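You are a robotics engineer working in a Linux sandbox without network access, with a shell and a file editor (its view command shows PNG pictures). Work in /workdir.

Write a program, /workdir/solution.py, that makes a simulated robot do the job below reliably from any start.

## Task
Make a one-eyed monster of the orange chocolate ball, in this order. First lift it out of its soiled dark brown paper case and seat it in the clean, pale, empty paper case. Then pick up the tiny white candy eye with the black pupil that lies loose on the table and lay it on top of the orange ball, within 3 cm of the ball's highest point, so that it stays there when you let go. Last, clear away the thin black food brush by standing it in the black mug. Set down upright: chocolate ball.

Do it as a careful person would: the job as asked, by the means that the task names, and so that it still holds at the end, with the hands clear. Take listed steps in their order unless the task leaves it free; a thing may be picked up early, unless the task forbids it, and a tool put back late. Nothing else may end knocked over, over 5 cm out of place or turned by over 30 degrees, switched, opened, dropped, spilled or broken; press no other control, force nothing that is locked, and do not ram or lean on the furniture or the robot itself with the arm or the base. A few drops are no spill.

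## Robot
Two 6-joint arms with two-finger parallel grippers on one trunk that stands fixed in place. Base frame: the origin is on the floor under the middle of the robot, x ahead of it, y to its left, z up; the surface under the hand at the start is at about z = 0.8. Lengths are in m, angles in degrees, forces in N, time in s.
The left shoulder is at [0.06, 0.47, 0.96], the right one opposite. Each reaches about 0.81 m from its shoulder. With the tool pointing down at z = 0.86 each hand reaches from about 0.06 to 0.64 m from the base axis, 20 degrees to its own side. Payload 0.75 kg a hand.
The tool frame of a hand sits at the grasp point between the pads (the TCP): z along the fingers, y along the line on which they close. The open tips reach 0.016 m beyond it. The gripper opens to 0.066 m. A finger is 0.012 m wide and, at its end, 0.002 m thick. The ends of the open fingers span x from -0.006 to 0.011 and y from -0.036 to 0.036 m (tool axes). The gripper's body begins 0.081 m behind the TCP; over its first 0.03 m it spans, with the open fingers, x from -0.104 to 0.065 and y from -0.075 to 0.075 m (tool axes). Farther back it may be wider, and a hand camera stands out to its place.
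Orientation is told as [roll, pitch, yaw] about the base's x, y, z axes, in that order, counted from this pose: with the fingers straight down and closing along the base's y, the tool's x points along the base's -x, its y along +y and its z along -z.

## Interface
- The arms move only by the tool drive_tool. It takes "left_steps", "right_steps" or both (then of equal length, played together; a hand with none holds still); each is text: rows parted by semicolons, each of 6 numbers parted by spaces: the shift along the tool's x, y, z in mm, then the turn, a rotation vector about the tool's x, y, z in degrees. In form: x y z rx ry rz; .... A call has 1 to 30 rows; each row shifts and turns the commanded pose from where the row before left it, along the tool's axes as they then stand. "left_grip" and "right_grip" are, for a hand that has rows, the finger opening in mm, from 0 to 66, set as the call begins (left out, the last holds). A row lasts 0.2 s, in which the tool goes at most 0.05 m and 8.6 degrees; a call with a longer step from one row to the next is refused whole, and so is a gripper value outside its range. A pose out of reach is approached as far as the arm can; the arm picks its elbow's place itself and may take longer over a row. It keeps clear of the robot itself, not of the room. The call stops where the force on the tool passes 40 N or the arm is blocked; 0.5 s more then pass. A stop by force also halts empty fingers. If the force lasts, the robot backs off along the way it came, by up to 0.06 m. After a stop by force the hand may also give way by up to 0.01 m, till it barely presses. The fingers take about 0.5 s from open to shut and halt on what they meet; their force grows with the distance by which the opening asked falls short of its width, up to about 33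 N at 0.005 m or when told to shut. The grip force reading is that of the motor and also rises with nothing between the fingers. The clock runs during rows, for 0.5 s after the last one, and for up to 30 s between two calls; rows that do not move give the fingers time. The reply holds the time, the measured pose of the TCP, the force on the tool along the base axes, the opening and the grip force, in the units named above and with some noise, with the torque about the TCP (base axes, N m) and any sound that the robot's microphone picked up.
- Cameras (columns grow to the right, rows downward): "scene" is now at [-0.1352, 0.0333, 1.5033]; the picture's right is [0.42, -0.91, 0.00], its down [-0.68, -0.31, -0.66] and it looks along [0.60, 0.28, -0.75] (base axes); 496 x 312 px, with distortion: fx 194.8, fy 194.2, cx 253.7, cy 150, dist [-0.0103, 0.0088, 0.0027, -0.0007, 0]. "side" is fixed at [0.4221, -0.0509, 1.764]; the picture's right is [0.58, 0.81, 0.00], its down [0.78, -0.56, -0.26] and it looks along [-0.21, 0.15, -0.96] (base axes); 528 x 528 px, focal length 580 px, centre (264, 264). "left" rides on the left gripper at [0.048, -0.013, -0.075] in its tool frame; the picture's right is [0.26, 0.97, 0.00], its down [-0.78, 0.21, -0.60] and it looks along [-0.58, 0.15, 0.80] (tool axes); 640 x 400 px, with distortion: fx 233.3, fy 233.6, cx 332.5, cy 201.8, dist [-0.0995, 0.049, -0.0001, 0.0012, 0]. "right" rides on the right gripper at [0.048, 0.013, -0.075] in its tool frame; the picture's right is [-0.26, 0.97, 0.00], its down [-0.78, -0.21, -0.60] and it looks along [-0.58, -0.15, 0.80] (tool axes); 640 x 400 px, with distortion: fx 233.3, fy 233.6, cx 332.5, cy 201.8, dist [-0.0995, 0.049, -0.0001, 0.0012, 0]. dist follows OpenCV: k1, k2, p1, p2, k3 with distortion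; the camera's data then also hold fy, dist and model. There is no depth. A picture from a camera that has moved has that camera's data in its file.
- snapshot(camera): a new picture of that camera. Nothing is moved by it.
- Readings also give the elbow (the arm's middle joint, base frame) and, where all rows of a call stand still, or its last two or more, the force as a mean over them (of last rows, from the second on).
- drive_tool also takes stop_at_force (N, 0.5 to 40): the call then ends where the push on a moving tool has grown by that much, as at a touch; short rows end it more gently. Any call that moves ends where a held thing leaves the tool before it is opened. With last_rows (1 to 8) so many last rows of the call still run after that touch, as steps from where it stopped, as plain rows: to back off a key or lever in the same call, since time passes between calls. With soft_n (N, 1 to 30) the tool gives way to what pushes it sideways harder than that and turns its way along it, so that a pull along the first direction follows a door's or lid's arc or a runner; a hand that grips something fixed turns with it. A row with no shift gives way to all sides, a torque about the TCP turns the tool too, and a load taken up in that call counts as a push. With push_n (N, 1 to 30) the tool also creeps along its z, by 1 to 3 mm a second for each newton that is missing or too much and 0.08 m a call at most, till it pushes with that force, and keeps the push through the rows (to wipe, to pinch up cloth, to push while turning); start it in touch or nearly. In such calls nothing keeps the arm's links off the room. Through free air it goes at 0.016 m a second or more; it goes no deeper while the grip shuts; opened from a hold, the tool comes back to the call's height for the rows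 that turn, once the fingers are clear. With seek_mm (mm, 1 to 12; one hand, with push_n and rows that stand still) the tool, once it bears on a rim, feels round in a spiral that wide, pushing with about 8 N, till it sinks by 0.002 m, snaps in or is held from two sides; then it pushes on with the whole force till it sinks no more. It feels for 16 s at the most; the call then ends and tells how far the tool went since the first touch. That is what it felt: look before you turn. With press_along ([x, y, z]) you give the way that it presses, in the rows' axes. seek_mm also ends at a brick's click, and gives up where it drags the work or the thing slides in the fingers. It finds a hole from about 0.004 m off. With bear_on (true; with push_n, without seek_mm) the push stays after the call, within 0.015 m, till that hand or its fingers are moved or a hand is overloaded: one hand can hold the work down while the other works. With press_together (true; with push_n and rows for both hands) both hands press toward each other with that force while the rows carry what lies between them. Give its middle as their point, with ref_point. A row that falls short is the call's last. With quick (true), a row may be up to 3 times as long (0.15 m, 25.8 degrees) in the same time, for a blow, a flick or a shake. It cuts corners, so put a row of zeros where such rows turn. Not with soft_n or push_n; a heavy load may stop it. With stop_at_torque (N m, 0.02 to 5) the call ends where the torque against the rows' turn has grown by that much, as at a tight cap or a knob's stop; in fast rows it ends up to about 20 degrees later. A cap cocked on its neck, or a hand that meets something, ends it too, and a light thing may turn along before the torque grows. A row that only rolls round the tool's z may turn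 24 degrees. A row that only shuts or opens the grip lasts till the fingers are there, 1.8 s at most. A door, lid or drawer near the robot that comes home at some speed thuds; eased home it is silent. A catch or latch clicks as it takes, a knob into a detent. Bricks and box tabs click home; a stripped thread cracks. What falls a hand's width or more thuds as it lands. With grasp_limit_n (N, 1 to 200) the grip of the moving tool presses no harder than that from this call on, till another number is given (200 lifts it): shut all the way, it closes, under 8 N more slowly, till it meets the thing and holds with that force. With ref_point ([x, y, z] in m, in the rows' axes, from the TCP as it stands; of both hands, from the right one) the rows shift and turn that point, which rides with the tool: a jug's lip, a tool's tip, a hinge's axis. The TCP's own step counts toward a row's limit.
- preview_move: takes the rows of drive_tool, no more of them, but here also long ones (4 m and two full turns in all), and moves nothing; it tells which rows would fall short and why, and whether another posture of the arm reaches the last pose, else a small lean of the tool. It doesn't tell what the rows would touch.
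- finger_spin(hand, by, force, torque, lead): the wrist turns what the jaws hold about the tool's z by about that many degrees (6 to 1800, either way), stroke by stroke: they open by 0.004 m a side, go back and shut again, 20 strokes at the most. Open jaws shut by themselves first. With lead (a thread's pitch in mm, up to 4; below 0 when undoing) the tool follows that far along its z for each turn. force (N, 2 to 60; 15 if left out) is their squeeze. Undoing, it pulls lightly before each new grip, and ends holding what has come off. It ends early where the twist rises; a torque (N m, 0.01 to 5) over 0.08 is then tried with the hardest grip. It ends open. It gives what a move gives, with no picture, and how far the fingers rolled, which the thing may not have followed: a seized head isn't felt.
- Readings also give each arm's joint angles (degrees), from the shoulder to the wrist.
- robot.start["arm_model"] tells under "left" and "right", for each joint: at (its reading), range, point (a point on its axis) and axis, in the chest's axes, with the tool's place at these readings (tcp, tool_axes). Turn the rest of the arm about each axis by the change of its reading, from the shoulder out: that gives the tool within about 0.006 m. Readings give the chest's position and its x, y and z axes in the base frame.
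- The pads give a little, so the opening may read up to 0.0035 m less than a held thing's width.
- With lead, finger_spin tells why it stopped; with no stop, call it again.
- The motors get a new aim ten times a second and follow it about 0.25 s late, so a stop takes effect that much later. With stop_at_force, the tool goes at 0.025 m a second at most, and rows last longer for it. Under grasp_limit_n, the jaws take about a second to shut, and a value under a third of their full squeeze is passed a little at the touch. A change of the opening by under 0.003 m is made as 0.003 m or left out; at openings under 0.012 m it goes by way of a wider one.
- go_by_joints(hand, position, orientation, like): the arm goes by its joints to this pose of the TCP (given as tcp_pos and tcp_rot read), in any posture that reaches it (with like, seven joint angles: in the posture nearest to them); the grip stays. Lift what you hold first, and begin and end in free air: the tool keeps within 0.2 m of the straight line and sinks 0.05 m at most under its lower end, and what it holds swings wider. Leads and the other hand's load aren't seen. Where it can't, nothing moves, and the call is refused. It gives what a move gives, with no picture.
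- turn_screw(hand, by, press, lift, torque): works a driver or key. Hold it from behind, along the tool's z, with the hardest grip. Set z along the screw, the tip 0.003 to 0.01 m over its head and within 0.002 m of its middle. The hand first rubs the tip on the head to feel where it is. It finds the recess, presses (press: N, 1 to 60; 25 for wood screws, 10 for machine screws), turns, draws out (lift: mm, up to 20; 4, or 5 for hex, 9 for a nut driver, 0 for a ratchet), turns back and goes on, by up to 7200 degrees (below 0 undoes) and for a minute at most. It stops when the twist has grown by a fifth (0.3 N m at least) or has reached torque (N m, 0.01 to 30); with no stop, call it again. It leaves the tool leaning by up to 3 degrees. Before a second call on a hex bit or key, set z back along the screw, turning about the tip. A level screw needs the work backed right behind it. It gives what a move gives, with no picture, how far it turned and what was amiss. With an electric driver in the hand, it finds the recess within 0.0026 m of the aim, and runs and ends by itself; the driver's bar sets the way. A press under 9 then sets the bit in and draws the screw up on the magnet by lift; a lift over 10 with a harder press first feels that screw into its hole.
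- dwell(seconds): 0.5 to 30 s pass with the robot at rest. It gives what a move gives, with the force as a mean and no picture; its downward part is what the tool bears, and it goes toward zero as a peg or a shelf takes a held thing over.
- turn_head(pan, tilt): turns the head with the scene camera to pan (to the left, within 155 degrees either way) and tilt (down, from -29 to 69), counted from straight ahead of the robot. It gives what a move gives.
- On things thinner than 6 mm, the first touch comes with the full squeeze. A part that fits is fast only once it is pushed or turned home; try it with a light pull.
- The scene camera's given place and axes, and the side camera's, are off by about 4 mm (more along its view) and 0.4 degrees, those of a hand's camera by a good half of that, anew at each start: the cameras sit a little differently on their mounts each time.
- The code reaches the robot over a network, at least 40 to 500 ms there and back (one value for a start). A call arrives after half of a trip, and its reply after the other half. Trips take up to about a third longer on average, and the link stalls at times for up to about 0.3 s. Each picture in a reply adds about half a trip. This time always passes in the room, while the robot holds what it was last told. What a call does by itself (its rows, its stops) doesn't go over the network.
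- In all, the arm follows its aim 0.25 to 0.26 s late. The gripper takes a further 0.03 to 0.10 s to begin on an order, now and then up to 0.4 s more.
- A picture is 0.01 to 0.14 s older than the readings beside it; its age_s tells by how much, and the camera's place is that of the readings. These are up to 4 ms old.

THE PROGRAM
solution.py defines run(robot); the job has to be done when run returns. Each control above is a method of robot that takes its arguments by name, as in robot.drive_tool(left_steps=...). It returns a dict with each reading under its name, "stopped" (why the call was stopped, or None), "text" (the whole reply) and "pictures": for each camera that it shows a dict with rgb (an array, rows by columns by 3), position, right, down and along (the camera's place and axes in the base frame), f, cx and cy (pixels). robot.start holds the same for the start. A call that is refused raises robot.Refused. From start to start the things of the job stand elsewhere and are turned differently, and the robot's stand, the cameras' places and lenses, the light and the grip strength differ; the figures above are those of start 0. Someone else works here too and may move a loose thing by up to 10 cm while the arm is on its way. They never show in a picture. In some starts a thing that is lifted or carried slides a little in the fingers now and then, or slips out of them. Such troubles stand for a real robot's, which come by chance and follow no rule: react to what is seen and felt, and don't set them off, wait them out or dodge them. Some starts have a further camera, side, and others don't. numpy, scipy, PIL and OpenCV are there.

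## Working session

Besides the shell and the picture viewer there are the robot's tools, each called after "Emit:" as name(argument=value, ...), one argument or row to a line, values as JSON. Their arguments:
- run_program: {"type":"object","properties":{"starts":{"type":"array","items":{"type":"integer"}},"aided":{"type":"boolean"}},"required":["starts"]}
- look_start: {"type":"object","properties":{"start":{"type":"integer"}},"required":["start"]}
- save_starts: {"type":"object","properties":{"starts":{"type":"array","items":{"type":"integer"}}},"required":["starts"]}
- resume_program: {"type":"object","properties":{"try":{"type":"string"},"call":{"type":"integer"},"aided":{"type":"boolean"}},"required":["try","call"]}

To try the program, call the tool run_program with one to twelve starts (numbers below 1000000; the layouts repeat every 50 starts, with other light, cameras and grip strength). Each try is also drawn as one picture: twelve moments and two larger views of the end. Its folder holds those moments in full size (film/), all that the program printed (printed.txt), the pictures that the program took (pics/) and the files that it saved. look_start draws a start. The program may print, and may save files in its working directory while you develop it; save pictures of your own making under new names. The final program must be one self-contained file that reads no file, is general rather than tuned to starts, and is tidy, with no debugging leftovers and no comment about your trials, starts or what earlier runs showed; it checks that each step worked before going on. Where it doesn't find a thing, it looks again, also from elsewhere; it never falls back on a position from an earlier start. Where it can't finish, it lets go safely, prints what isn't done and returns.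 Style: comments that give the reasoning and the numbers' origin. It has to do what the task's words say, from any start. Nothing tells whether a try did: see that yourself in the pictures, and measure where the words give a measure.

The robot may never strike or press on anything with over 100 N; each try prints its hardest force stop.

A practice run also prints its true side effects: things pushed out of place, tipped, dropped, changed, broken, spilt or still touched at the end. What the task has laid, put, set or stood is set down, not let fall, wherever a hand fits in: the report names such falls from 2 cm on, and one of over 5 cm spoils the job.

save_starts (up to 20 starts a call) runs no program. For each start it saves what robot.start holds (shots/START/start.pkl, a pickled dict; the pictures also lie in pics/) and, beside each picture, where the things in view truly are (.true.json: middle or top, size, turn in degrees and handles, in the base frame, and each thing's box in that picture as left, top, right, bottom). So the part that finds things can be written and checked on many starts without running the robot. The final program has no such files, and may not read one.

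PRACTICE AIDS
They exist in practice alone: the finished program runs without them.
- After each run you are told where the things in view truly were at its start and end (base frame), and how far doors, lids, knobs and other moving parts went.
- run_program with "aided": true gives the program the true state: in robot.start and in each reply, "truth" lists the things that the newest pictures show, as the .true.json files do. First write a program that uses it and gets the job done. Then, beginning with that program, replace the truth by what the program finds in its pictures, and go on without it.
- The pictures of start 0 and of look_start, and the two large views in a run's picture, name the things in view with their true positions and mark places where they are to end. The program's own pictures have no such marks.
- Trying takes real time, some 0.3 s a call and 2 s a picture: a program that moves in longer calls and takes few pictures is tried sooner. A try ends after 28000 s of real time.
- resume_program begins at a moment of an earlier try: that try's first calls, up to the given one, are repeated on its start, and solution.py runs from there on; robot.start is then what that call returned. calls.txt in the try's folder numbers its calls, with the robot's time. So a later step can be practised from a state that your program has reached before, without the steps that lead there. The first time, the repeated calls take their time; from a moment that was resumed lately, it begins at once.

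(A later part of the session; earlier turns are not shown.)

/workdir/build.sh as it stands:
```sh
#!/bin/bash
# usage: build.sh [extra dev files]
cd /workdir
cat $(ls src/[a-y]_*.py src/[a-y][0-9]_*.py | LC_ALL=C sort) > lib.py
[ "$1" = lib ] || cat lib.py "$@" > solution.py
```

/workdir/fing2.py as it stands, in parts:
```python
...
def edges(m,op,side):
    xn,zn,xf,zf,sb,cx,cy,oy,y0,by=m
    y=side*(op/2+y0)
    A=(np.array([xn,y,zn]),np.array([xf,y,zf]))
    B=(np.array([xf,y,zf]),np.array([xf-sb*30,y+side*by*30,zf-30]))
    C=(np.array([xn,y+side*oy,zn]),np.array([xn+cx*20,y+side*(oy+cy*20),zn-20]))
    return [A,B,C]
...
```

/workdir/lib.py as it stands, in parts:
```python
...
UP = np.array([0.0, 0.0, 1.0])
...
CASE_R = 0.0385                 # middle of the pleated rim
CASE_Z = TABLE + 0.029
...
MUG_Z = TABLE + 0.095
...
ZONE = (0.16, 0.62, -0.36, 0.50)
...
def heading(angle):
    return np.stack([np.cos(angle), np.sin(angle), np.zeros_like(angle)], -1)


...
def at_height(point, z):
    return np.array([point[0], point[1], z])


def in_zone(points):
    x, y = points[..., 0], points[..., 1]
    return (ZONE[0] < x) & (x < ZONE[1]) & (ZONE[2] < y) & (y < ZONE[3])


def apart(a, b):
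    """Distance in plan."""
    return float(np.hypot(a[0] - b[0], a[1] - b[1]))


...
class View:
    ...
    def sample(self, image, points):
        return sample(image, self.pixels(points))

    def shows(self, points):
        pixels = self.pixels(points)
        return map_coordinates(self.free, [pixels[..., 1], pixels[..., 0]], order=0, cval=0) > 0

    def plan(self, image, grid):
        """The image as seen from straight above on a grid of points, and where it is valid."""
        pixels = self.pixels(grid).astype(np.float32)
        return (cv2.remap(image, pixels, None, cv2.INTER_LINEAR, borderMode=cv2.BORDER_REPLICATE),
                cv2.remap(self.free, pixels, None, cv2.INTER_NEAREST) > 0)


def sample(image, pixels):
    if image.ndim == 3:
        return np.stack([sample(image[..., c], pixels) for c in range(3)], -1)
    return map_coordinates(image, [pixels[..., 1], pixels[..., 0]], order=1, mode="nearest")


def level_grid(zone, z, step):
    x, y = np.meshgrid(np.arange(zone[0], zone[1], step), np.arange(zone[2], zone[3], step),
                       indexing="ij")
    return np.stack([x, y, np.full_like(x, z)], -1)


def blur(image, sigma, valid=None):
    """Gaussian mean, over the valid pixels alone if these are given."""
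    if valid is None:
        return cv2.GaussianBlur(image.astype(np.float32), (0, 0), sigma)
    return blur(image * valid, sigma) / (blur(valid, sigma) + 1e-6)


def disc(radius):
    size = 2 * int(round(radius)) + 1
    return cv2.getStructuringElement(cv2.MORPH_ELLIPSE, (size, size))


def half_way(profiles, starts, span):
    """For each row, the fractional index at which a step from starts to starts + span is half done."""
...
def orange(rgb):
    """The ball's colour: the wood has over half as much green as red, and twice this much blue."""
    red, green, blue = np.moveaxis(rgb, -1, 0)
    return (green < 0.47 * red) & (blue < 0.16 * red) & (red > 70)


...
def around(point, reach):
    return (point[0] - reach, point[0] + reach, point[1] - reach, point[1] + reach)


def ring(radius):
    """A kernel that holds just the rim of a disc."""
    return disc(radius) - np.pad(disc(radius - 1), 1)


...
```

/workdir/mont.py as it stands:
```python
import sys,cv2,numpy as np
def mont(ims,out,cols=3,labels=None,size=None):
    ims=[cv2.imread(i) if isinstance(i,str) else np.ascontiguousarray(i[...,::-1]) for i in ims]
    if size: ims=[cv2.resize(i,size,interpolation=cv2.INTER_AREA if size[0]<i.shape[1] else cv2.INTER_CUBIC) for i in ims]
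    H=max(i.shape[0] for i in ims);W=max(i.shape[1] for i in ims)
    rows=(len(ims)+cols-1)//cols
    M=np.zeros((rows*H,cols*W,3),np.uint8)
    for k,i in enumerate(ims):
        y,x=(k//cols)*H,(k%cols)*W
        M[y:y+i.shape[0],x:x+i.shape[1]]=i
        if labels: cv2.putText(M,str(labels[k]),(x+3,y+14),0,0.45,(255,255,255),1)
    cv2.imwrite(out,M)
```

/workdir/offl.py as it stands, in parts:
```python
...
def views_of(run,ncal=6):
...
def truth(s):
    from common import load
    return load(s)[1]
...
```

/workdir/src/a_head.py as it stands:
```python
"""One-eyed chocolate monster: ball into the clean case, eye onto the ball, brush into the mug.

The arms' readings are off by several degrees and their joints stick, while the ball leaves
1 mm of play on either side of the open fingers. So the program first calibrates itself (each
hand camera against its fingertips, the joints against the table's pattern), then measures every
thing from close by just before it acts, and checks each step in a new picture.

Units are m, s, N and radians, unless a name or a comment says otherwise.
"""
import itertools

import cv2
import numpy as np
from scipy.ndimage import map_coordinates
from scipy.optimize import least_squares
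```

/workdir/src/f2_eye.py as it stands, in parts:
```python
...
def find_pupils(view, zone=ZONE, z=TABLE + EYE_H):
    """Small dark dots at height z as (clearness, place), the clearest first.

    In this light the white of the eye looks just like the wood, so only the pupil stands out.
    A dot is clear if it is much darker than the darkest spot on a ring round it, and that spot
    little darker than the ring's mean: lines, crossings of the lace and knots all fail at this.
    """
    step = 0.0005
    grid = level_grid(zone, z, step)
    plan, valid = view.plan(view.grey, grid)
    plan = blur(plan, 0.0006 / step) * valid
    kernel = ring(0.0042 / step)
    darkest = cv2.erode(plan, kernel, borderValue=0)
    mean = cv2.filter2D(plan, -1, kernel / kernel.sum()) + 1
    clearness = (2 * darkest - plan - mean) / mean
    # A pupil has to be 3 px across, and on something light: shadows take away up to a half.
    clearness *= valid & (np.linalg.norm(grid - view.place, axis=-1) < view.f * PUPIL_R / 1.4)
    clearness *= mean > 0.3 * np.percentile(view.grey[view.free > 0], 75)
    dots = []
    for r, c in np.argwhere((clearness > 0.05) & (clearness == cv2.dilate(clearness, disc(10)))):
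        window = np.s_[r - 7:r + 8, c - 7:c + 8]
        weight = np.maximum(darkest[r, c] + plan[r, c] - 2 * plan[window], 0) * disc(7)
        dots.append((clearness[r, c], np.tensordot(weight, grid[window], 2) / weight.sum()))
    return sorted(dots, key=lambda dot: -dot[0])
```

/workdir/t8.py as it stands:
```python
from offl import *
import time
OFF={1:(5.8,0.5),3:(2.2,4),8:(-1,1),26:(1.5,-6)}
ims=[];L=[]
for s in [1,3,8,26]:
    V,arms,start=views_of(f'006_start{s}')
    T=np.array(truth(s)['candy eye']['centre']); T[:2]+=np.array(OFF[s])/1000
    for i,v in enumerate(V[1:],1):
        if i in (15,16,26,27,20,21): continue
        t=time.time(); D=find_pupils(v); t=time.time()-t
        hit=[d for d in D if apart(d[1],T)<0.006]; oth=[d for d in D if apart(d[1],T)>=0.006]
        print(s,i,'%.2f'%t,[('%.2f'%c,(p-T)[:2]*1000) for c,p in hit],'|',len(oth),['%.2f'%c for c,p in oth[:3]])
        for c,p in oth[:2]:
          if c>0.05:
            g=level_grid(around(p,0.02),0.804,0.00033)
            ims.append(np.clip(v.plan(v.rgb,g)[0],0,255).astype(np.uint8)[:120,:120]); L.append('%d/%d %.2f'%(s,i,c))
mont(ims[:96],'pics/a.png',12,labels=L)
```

View /workdir/pics/a.png

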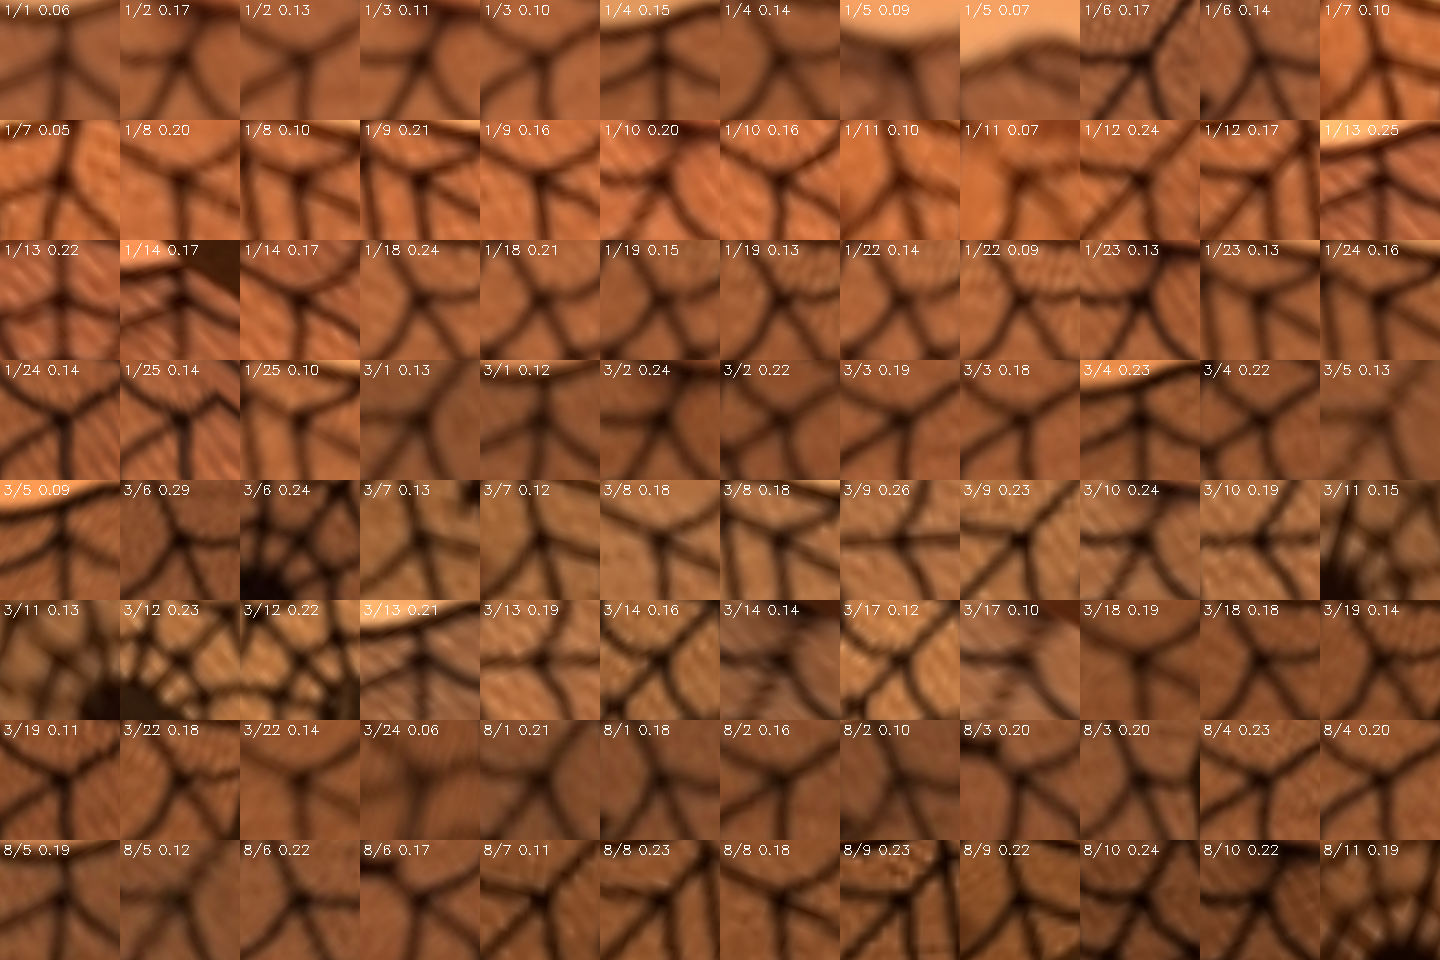

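```bash
cd /workdir && python - <<'E'
s=open('src/f2_eye.py').read()
s=s.replace('''        dots.append((clearness[r, c], np.tensordot(weight, grid[window], 2) / weight.sum()))
    return sorted(dots, key=lambda dot: -dot[0])
''','''        place = np.tensordot(weight, grid[window], 2) / weight.sum()
        # Threads that run outward from the dot, past where the white would end, count against it.
        circle = place + 0.008 * heading(np.arange(0, 2 * np.pi, np.pi / 48))
        grey = view.sample(view.grey, circle)
        threads = (1 - grey / grey_closing(grey, 13, mode="wrap")) * view.shows(circle)
        dots.append((clearness[r, c] - 3 * threads.mean(), place))
    return sorted((dot for dot in dots if dot[0] > 0.05), key=lambda dot: -dot[0])
''')
open('src/f2_eye.py','w').write(s)
s=open('src/a_head.py').read()
s=s.replace("import map_coordinates","import grey_closing, map_coordinates")
open('src/a_head.py','w').write(s)
E
sed -i 's/^mont(ims\[:96\]/if ims: mont(ims[:96]/' t8.py; python t8.py | grep -v "\[\] | 0" | sed 's/array//; s/[()]//g' | cut -c1-70 | paste - - - 
```

```text
1 4 0.24 ['0.20', [-0.6, -1.9]] | 0 []	1 8 0.19 ['0.27', [ 0.  , -0.94]] | 0 []	1 10 0.24 ['0.53', [-1.15, -0.53]] | 0 []
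1 11 0.20 ['0.51', [0.87, 0.24]] | 0 []	1 13 0.20 ['0.58', [-1.06,  0.17]] | 0 []	1 14 0.24 ['0.55', [-0.85,  0.38]] | 0 []
1 17 0.21 ['0.53', [-0.4,  1.4]] | 0 []	1 18 0.20 ['0.40', [-0.39, -2.14]] | 0 []	1 19 0.21 ['0.41', [ 0.31, -2.83]] | 0 []
1 22 0.21 ['0.41', [ 0.12, -2.41]] | 0 []	1 23 0.28 ['0.40', [-0.06, -2.38]] | 0 []	1 24 0.25 ['0.55', [-0.39, -2.39]] | 0 []
1 25 0.21 ['0.54', [ 0.54, -2.82]] | 0 []	3 4 0.22 [] | 1 ['0.05']	3 7 0.22 ['0.50', [ 1.28, -0.18]] | 0 []
3 8 0.21 ['0.37', [1.29, 0.2 ]] | 0 []	3 12 0.20 ['0.53', [ 0.87, -0.4 ]] | 0 []	3 23 0.20 ['0.40', [ 1.72, -2.83]] | 0 []
3 24 0.20 ['0.49', [ 2.3 , -3.83]] | 0 []	3 25 0.20 ['0.49', [ 2.58, -4.53]] | 0 []	8 3 0.19 [] | 1 ['0.08']
8 4 0.18 ['0.10', [-0.72, -1.77]] | 0 []	8 7 0.17 ['0.52', [-0.4 ,  0.91]] | 0 []	8 8 0.19 ['0.34', [0.21, 1.68]] | 0 []
8 9 0.19 [] | 1 ['0.07']	8 12 0.19 ['0.55', [-0.74,  1.1 ]] | 0 []	8 18 0.21 ['0.18', [-1.16, -0.97]] | 0 []
8 19 0.27 ['0.16', [-0.49, -2.34]] | 0 []	8 22 0.21 ['0.17', [-0.48, -3.15]] | 0 []	26 4 0.22 ['0.31', [1.41, 0.01]] | 0 []
26 10 0.21 ['0.21', [0.48, 1.94]] | 0 []	26 11 0.20 ['0.25', [2.1 , 2.25]] | 0 []	26 13 0.21 ['0.34', [0.06, 1.8 ]] | 0 []
26 14 0.20 ['0.30', [0.63, 2.96]] | 0 []	26 17 0.20 ['0.28', [0.95, 3.3 ]] | 0 []	26 18 0.21 ['0.29', [1.39, 0.78]] | 0 []
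26 19 0.21 ['0.28', [1.02, 0.74]] | 1 ['0.07']	26 22 0.27 ['0.32', [1.42, 0.84]] | 0 []	26 23 0.21 ['0.41', [ 1.99, -0.67]] | 1 ['0.05']
26 24 0.20 ['0.37', [1.25, 0.18]] | 0 []	26 25 0.19 ['0.30', [ 1.27, -0.1 ]] | 0 []	
```

```bash
cd /workdir && cat > t9.py <<'E'
from offl import *
OFF={1:(5.8,0.5),3:(2.2,4),8:(-1,1),26:(1.5,-6)}
ims=[];L=[]
th=np.arange(0,2*np.pi,np.pi/180)
for s in [1,3,8,26]:
    V,arms,start=views_of(f'006_start{s}')
    T=np.array(truth(s)['paper case']['centre']); T[:2]+=np.array(OFF[s])/1000
    for i in [0,3,4,9,10,18,19,20]:
        v=V[i]
        g=level_grid(around(T,0.06),CASE_Z,0.00055)
        p,ok=v.plan(v.rgb,g); p[~ok]*=0.3
        ims.append(np.clip(p,0,255).astype(np.uint8)[:218,:218]); L.append('%d/%d %.2f'%(s,i,np.linalg.norm(T-v.place)))
        if i in (18,19):
            best=[]
            for dx in np.arange(-.005,.0051,.0005):
              for dy in np.arange(-.005,.0051,.0005):
                c=at_height(T,CASE_Z-0.001)+[dx,dy,0]
                P=c+0.0375*heading(th); pr=np.log(v.sample(v.grey,P)); m=v.shows(P)
                pr=(pr-cv2.GaussianBlur(np.tile(pr,3)[None],(0,0),4)[0,360:720])*m
                F=np.abs(np.fft.rfft(pr))[30:70]/m.sum()
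                best.append((F.max(),F.argmax()+30,dx*1000,dy*1000))
            print(s,i,np.array(max(best))*[100,1,1,1])
mont(ims,'pics/a.png',8,labels=L)
E
python t9.py
```

```text
1 18 [ 2.54 49.   -0.   -2.  ]
1 19 [ 2.5 48.   1.  -3.5]
3 18 [ 4.26 49.   -0.   -3.  ]
3 19 [ 3.13 48.   -2.   -2.  ]
8 18 [ 2.86 49.    1.5  -0.  ]
8 19 [ 2.83 45.   -1.5  -2.  ]
26 18 [ 3.19 49.    3.   -1.  ]
26 19 [ 3.89 50.    4.   -0.5 ]
```

View /workdir/pics/a.png

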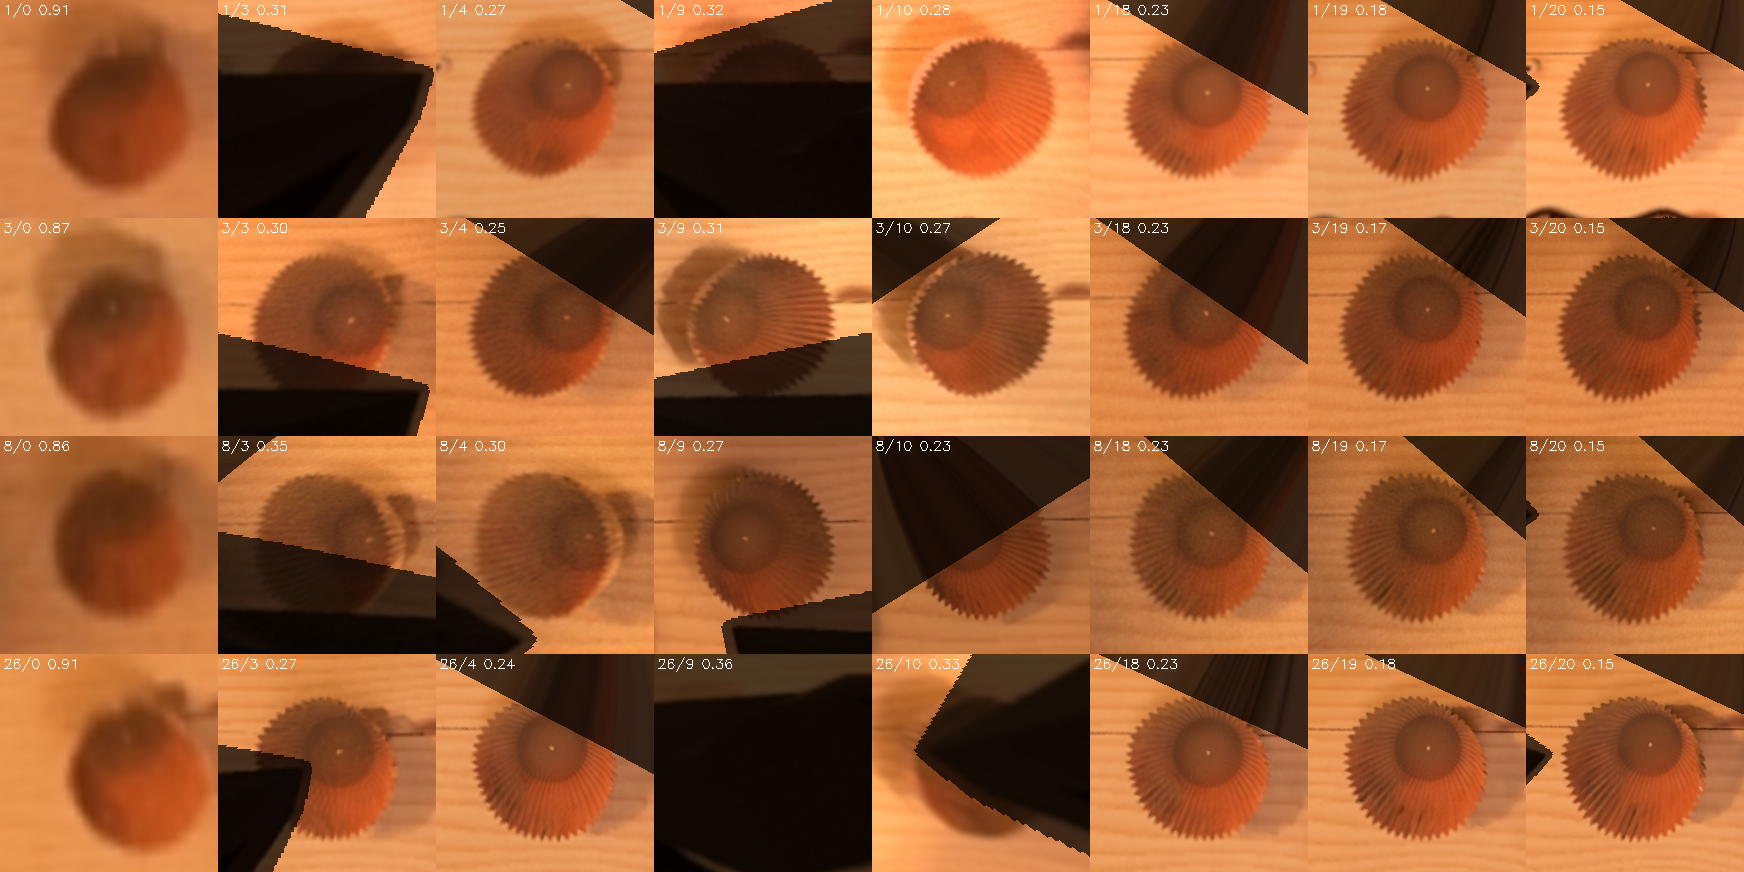

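```bash
cd /workdir && cat > src/f3_case.py <<'E'
# ---------------------------------------------------------------- finding the clean case

def peaks(score, least, gap):
    """Rows and columns of a score's local maxima, the highest first."""
    found = np.argwhere((score > least) & (score == cv2.dilate(score, disc(gap))))
    return found[np.argsort(-score[tuple(found.T)])]


def fit_circle(view, middle, radius, edges):
    """Fit a level circle to the places where edges(profiles) finds it along outward lines.

    Returns the middle, the share of the circle that shows, and the share that also fits.
    """
    out = heading(np.arange(0, 2 * np.pi, np.pi / 60))
    radii = radius + np.arange(-0.009, 0.0091, 0.00025)
    for _ in range(2):
        points = middle + out[:, None] * radii[:, None]
        shown = view.shows(points[:, ::18]).all(1)
        index, clear = edges(view.sample(view.rgb, points))
        found = (middle + out * (radii[0] + 0.00025 * index)[:, None])[shown & clear]
        if len(found) < 15:
            return middle, shown.mean(), 0.0

        def misses(xy):
            return 1000 * (np.linalg.norm(found[:, :2] - xy, axis=1) - radius)

        middle = np.r_[least_squares(misses, middle[:2], loss="cauchy", x_scale=0.001).x, middle[2]]
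    return middle, shown.mean(), np.sum(np.abs(misses(middle[:2])) < 2) / len(out)


def case_edges(profiles):
    """Going outward, the paper's shaded inside gives way to something at least a seventh lighter."""
    # The mean over five lines, two pleats, evens out the teeth of the rim.
    light = uniform_filter1d(profiles @ [0.0, 1.0, 1.5] + 10, 5, axis=0, mode="wrap")
    rise = np.log(light[:, 24:] / light[:, :-24])
    return half_way(light[..., None], rise.argmax(1), 24), rise.max(1) > 0.14


def find_cases(view, zone=ZONE):
    """Pale paper cases as (share of the rim that fits, middle of the rim), the clearest first."""
    step = 0.0015
    grid = level_grid(np.add(zone, [-0.05, 0.05, -0.05, 0.05]), CASE_Z, step)
    plan, valid = view.plan(np.log(view.rgb @ np.float32([0, 1, 1.5]) + 10), grid)
    slope = np.stack(np.gradient(blur(plan, 1.2, valid)), -1)
    # Faint and strong edges get the same vote, for the circles that they run round.
    slope *= (valid / (np.linalg.norm(slope, axis=-1) + 0.03))[..., None]
    kernel = ring(CASE_R / step)
    outward = np.indices(kernel.shape) - len(kernel) // 2
    votes = sum(cv2.filter2D(slope[..., k], -1, outward[k] * kernel / (kernel.sum() * CASE_R / step))
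                for k in (0, 1))
    cases = []
    for r, c in peaks(votes * in_zone(grid).astype(np.float32), 0.12, 12)[:6]:
        middle, shown, fitting = fit_circle(view, grid[r, c], CASE_R, case_edges)
        if fitting < max(0.25, 0.6 * shown):
            continue
        # The soiled case and the mug are far darker inside, and the ball is orange.
        circle = heading(np.arange(0, 2 * np.pi, np.pi / 30))
        inside = np.vstack([middle + 0.02 * circle, middle + 0.03 * circle])
        outside = middle + 0.048 * circle
        inside, outside = (view.sample(view.rgb, p[view.shows(p)]) for p in (inside, outside))
        if len(inside) and len(outside):
            cases.append((fitting, middle, shown, votes[r, c], np.median(inside, 0) / np.percentile(outside, 70, 0), orange(inside).mean()))
    return sorted(cases, key=lambda case: -case[0])


E
sed -i 's/import grey_closing, map_coordinates/import grey_closing, map_coordinates, uniform_filter1d/' src/a_head.py
cat > t9.py <<'E'
from offl import *
import time
OFF={1:(5.8,0.5),3:(2.2,4),8:(-1,1),26:(1.5,-6)}
for s in [1,3,8,26]:
    V,arms,start=views_of(f'006_start{s}')
    TT=truth(s);T=np.array(TT['paper case']['centre']); T[:2]+=np.array(OFF[s])/1000
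    for i,v in enumerate(V):
        if i in (15,16,26,27,21,22): continue
        t=time.time(); D=find_cases(v); t=time.time()-t
        hit=False
        for f,m,sh,vo,ra,o in D:
            n=min(TT,key=lambda n:apart(m,TT[n]['centre']))
            if apart(m,T)<0.02: hit=True; print(s,i,'OK',np.array([f,sh,vo,o]),ra,(m-T)[:2]*1000)
            elif s in(1,8): print(s,i,'      ',n[:9],'%d'%(1000*apart(m,TT[n]['centre'])),np.array([f,sh,vo,o]),ra)
        vis=v.shows(at_height(T,CASE_Z)+0.04*heading(np.arange(0,6.28,.1))).mean()
        if not hit and vis>0.3: print(s,i,'MISS',vis)
print(t)
E
python t9.py
```

```text
1 0        chocolate 16 [0.69 1.   0.8  1.  ] [0.88 0.47 0.05]
1 0 OK [0.67 1.   0.77 0.39] [0.6  0.43 0.29] [4.46 4.96]
1 1        food brus 245 [0.36 0.43 0.33 0.  ] [0.85 0.83 0.85]
1 2 MISS 0.36507936507936506
1 4 OK [0.93 1.   0.78 0.  ] [0.63 0.44 0.36] [-1.74 -1.3 ]
1 5 OK [0.49 0.53 0.45 0.18] [0.65 0.43 0.31] [-1.38 -0.99]
1 6        mug 27 [0.52 0.72 0.46 0.  ] [0.2  0.15 0.11]
1 6        paper cas 62 [0.27 0.44 0.35 0.  ] [0.33 0.25 0.18]
1 8        chocolate 6 [0.82 1.   0.8  0.93] [0.97 0.45 0.07]
1 9        chocolate 7 [0.95 1.   0.91 0.97] [1.   0.47 0.09]
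1 10 OK [0.86 1.   0.81 0.17] [0.88 0.49 0.35] [-0.86  1.3 ]
1 10        chocolate 7 [0.42 0.62 0.5  0.95] [1.   0.47 0.09]
1 10        mug 58 [0.33 0.53 0.35 0.  ] [0.55 0.46 0.35]
1 11        chocolate 8 [0.75 1.   0.68 0.97] [0.99 0.5  0.03]
1 11 OK [0.36 0.36 0.34 0.72] [0.83 0.46 0.28] [0.99 0.89]
1 12        chocolate 4 [0.4  0.56 0.37 0.96] [0.92 0.4  0.01]
1 13 OK [0.76 1.   0.8  0.03] [0.62 0.43 0.34] [-0.83  1.85]
1 13        chocolate 7 [0.57 0.61 0.59 0.95] [1.   0.48 0.09]
1 14        chocolate 96 [0.54 0.87 0.44 0.02] [0.94 0.97 0.98]
1 14        chocolate 9 [0.53 0.82 0.62 0.95] [1.   0.46 0.03]
1 14 OK [0.32 0.34 0.3  0.03] [0.55 0.36 0.28] [-0.36  4.3 ]
1 17        chocolate 8 [0.62 1.   0.62 0.97] [1.   0.49 0.02]
1 17        paper cas 143 [0.61 1.   0.38 0.03] [0.66 0.62 0.57]
1 17        paper cas 38 [0.27 0.42 0.31 0.06] [0.64 0.44 0.33]
1 18 OK [0.64 0.69 0.6  0.  ] [0.63 0.46 0.37] [-1.34 -1.06]
1 18        mug 109 [0.45 0.67 0.36 0.  ] [0.53 0.54 0.55]
1 19 OK [0.84 0.85 0.75 0.  ] [0.63 0.46 0.37] [-0.33 -1.41]
1 19        mug 111 [0.48 0.73 0.42 0.  ] [0.67 0.66 0.67]
1 20 OK [0.9  0.99 0.73 0.01] [0.64 0.47 0.37] [-1.1 -0.9]
1 23        chocolate 5 [0.61 0.88 0.75 0.97] [0.89 0.47 0.02]
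1 23 OK [0.43 0.52 0.42 0.  ] [0.73 0.47 0.35] [-0.89 -1.88]
1 24        chocolate 4 [0.44 0.72 0.47 0.96] [0.89 0.49 0.01]
1 24 OK [0.44 0.54 0.44 0.  ] [0.65 0.44 0.34] [-1.21 -1.97]
1 25 OK [0.49 0.57 0.5  0.  ] [0.63 0.42 0.34] [ 0.12 -1.93]
1 25        chocolate 5 [0.45 0.71 0.44 0.97] [0.88 0.6  0.01]
3 0 MISS 1.0
3 2 OK [0.42 0.51 0.42 0.2 ] [0.6  0.47 0.35] [-2.11 -3.51]
3 3 OK [0.44 0.62 0.45 0.  ] [0.55 0.46 0.45] [-1.48 -0.97]
3 4 OK [0.62 0.71 0.62 0.04] [0.53 0.42 0.38] [-0.56 -3.31]
3 8 OK [0.27 0.37 0.37 0.  ] [0.52 0.42 0.36] [-11.78 -12.69]
3 9 OK [0.52 0.61 0.46 0.  ] [0.56 0.41 0.36] [-0.81  0.82]
3 10 OK [0.73 0.83 0.69 0.  ] [0.54 0.41 0.34] [-2.83 -0.52]
3 13 OK [0.88 1.   0.81 0.  ] [0.55 0.4  0.31] [-1.38  0.09]
3 14 OK [0.42 0.42 0.37 0.  ] [0.53 0.37 0.29] [-0.82  1.64]
3 17 MISS 0.30158730158730157
3 18 OK [0.45 0.62 0.53 0.06] [0.56 0.44 0.37] [ 0.26 -1.98]
3 19 OK [0.77 0.82 0.7  0.12] [0.55 0.43 0.36] [ 0.05 -3.77]
3 20 OK [0.76 0.85 0.69 0.12] [0.55 0.44 0.37] [-0.01 -3.42]
8 0        mug 77 [0.74 1.   0.58 0.  ] [0.82 0.8  0.6 ]
8 0        chocolate 7 [0.68 1.   0.78 1.  ] [0.77 0.4  0.04]
8 0 OK [0.65 1.   0.73 0.41] [0.62 0.46 0.31] [-0.47  7.15]
8 2 MISS 0.47619047619047616
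8 3 OK [0.46 0.53 0.4  0.  ] [0.56 0.5  0.48] [-0.4  -3.87]
8 4 OK [0.55 0.8  0.71 0.  ] [0.58 0.49 0.45] [-0.92 -2.55]
8 8        chocolate 0 [0.82 1.   0.9  0.98] [0.78 0.4  0.01]
8 8 OK [0.58 0.7  0.57 0.  ] [0.51 0.43 0.39] [0.67 1.56]
8 9        chocolate 0 [0.89 1.   0.91 1.  ] [0.83 0.42 0.01]
8 9 OK [0.49 0.79 0.63 0.02] [0.56 0.48 0.38] [-0.77  0.33]
8 10 OK [0.42 0.5  0.41 0.18] [0.64 0.44 0.33] [ 0.67 -1.  ]
8 11        chocolate 1 [0.78 1.   0.82 0.97] [0.9  0.44 0.01]
8 12        chocolate 1 [0.45 0.61 0.59 1.  ] [0.87 0.45 0.01]
8 13 OK [0.62 0.66 0.6  0.13] [0.55 0.45 0.33] [0.23 0.18]
8 13        chocolate 2 [0.53 0.53 0.49 1.  ] [0.9  0.46 0.  ]
8 14 OK [0.62 0.72 0.66 0.03] [0.49 0.41 0.28] [-1.05  1.07]
8 14        chocolate 5 [0.47 0.76 0.52 0.97] [0.91 0.46 0.  ]
8 17        left eye  122 [0.66 1.   0.42 0.  ] [0.63 0.6  0.56]
8 17        short fla 126 [0.64 0.82 0.39 0.  ] [0.58 0.54 0.52]
8 17 OK [0.48 0.56 0.48 0.01] [0.5  0.41 0.29] [-0.89  1.61]
8 18 OK [0.65 0.68 0.58 0.01] [0.63 0.52 0.39] [-0.1   0.31]
8 18        chocolate 1 [0.58 0.78 0.56 0.96] [0.87 0.45 0.02]
8 19 OK [0.67 0.85 0.71 0.09] [0.62 0.53 0.4 ] [ 1.65 -0.36]
8 19        left eye  96 [0.6  1.   0.37 0.04] [0.75 0.75 0.76]
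8 19        chocolate 1 [0.38 0.61 0.38 0.97] [0.88 0.44 0.02]
8 20 OK [0.69 1.   0.72 0.12] [0.63 0.52 0.41] [ 1.61 -0.64]
8 20        chocolate 100 [0.47 0.76 0.39 0.  ] [0.97 1.02 0.98]
8 20        chocolate 2 [0.39 0.61 0.37 1.  ] [0.84 0.4  0.01]
26 0 OK [0.76 1.   0.74 0.43] [0.67 0.45 0.31] [ 7.79 17.11]
26 2 OK [0.76 0.98 0.72 0.01] [0.6  0.44 0.38] [ 2.38 -0.01]
26 3 OK [0.65 0.78 0.57 0.  ] [0.58 0.46 0.4 ] [ 2.87 -1.99]
26 4 OK [0.67 0.67 0.59 0.01] [0.6  0.46 0.39] [ 2.06 -0.05]
26 5 OK [0.53 0.66 0.53 0.15] [0.6  0.44 0.33] [3.03 0.83]
26 10 MISS 0.5079365079365079
26 13 OK [0.6  0.62 0.52 0.01] [0.64 0.46 0.38] [1.96 1.76]
26 18 OK [0.72 0.74 0.65 0.  ] [0.61 0.47 0.4 ] [ 1.54 -0.5 ]
26 19 OK [0.84 0.88 0.78 0.  ] [0.6  0.48 0.4 ] [ 1.7  -0.12]
26 20 OK [0.91 0.98 0.76 0.  ] [0.58 0.46 0.41] [ 1.88 -0.17]
0.08764505386352539
```

```bash
cd /workdir && cat > t10.py <<'E'
from offl import *
OFF={1:(5.8,0.5),3:(2.2,4),8:(-1,1),26:(1.5,-6)}
def mug_axis(t):
    return np.array(t['centre'])-0.0185*heading(np.radians(t['yaw']))
if __name__=='__main__':
  ims=[];L=[];B=[];LB=[]
  for s in [1,3,8,26]:
    V,arms,start=views_of(f'006_start{s}')
    TT=truth(s);T=mug_axis(TT['mug']); T[:2]+=np.array(OFF[s])/1000
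    for i in [0,1,2,3,5,6,10]:
        v=V[i]
        p,ok=v.plan(v.rgb,level_grid(around(T,0.08),MUG_Z,0.0008)); p[~ok]*=0.3
        ims.append(np.clip(p,0,255).astype(np.uint8)[:200,:200]); L.append('%d/%d %.2f'%(s,i,np.linalg.norm(T-v.place)))
    b=TT['food brush']; c=np.array(b['centre']); c[:2]+=np.array(OFF[s])/1000; d=heading(np.radians(b['yaw'])); n=np.cross(UP,d)
    G=c+np.arange(-.015,.015,.0004)[:,None,None]*n+np.arange(-.093,.093,.0004)[None,:,None]*d
    k=0
    for i,v in enumerate(V):
        p,ok=v.plan(v.rgb,G)
        if ok.mean()>0.7 and k<3: k+=1; B.append(np.clip(p,0,255).astype(np.uint8)); LB.append('%d/%d'%(s,i))
  mont(ims,'pics/a.png',7,labels=L); mont(B,'pics/b.png',3,labels=LB)
  mont(['pics/a.png'],'pics/a.png',1); a=cv2.imread('pics/a.png');b=cv2.imread('pics/b.png'); w=max(a.shape[1],b.shape[1])
  cv2.imwrite('pics/a.png',np.vstack([np.pad(x,((0,0),(0,w-x.shape[1]),(0,0))) for x in (a,b)]))
E
python t10.py
```

```text
(no output)
```

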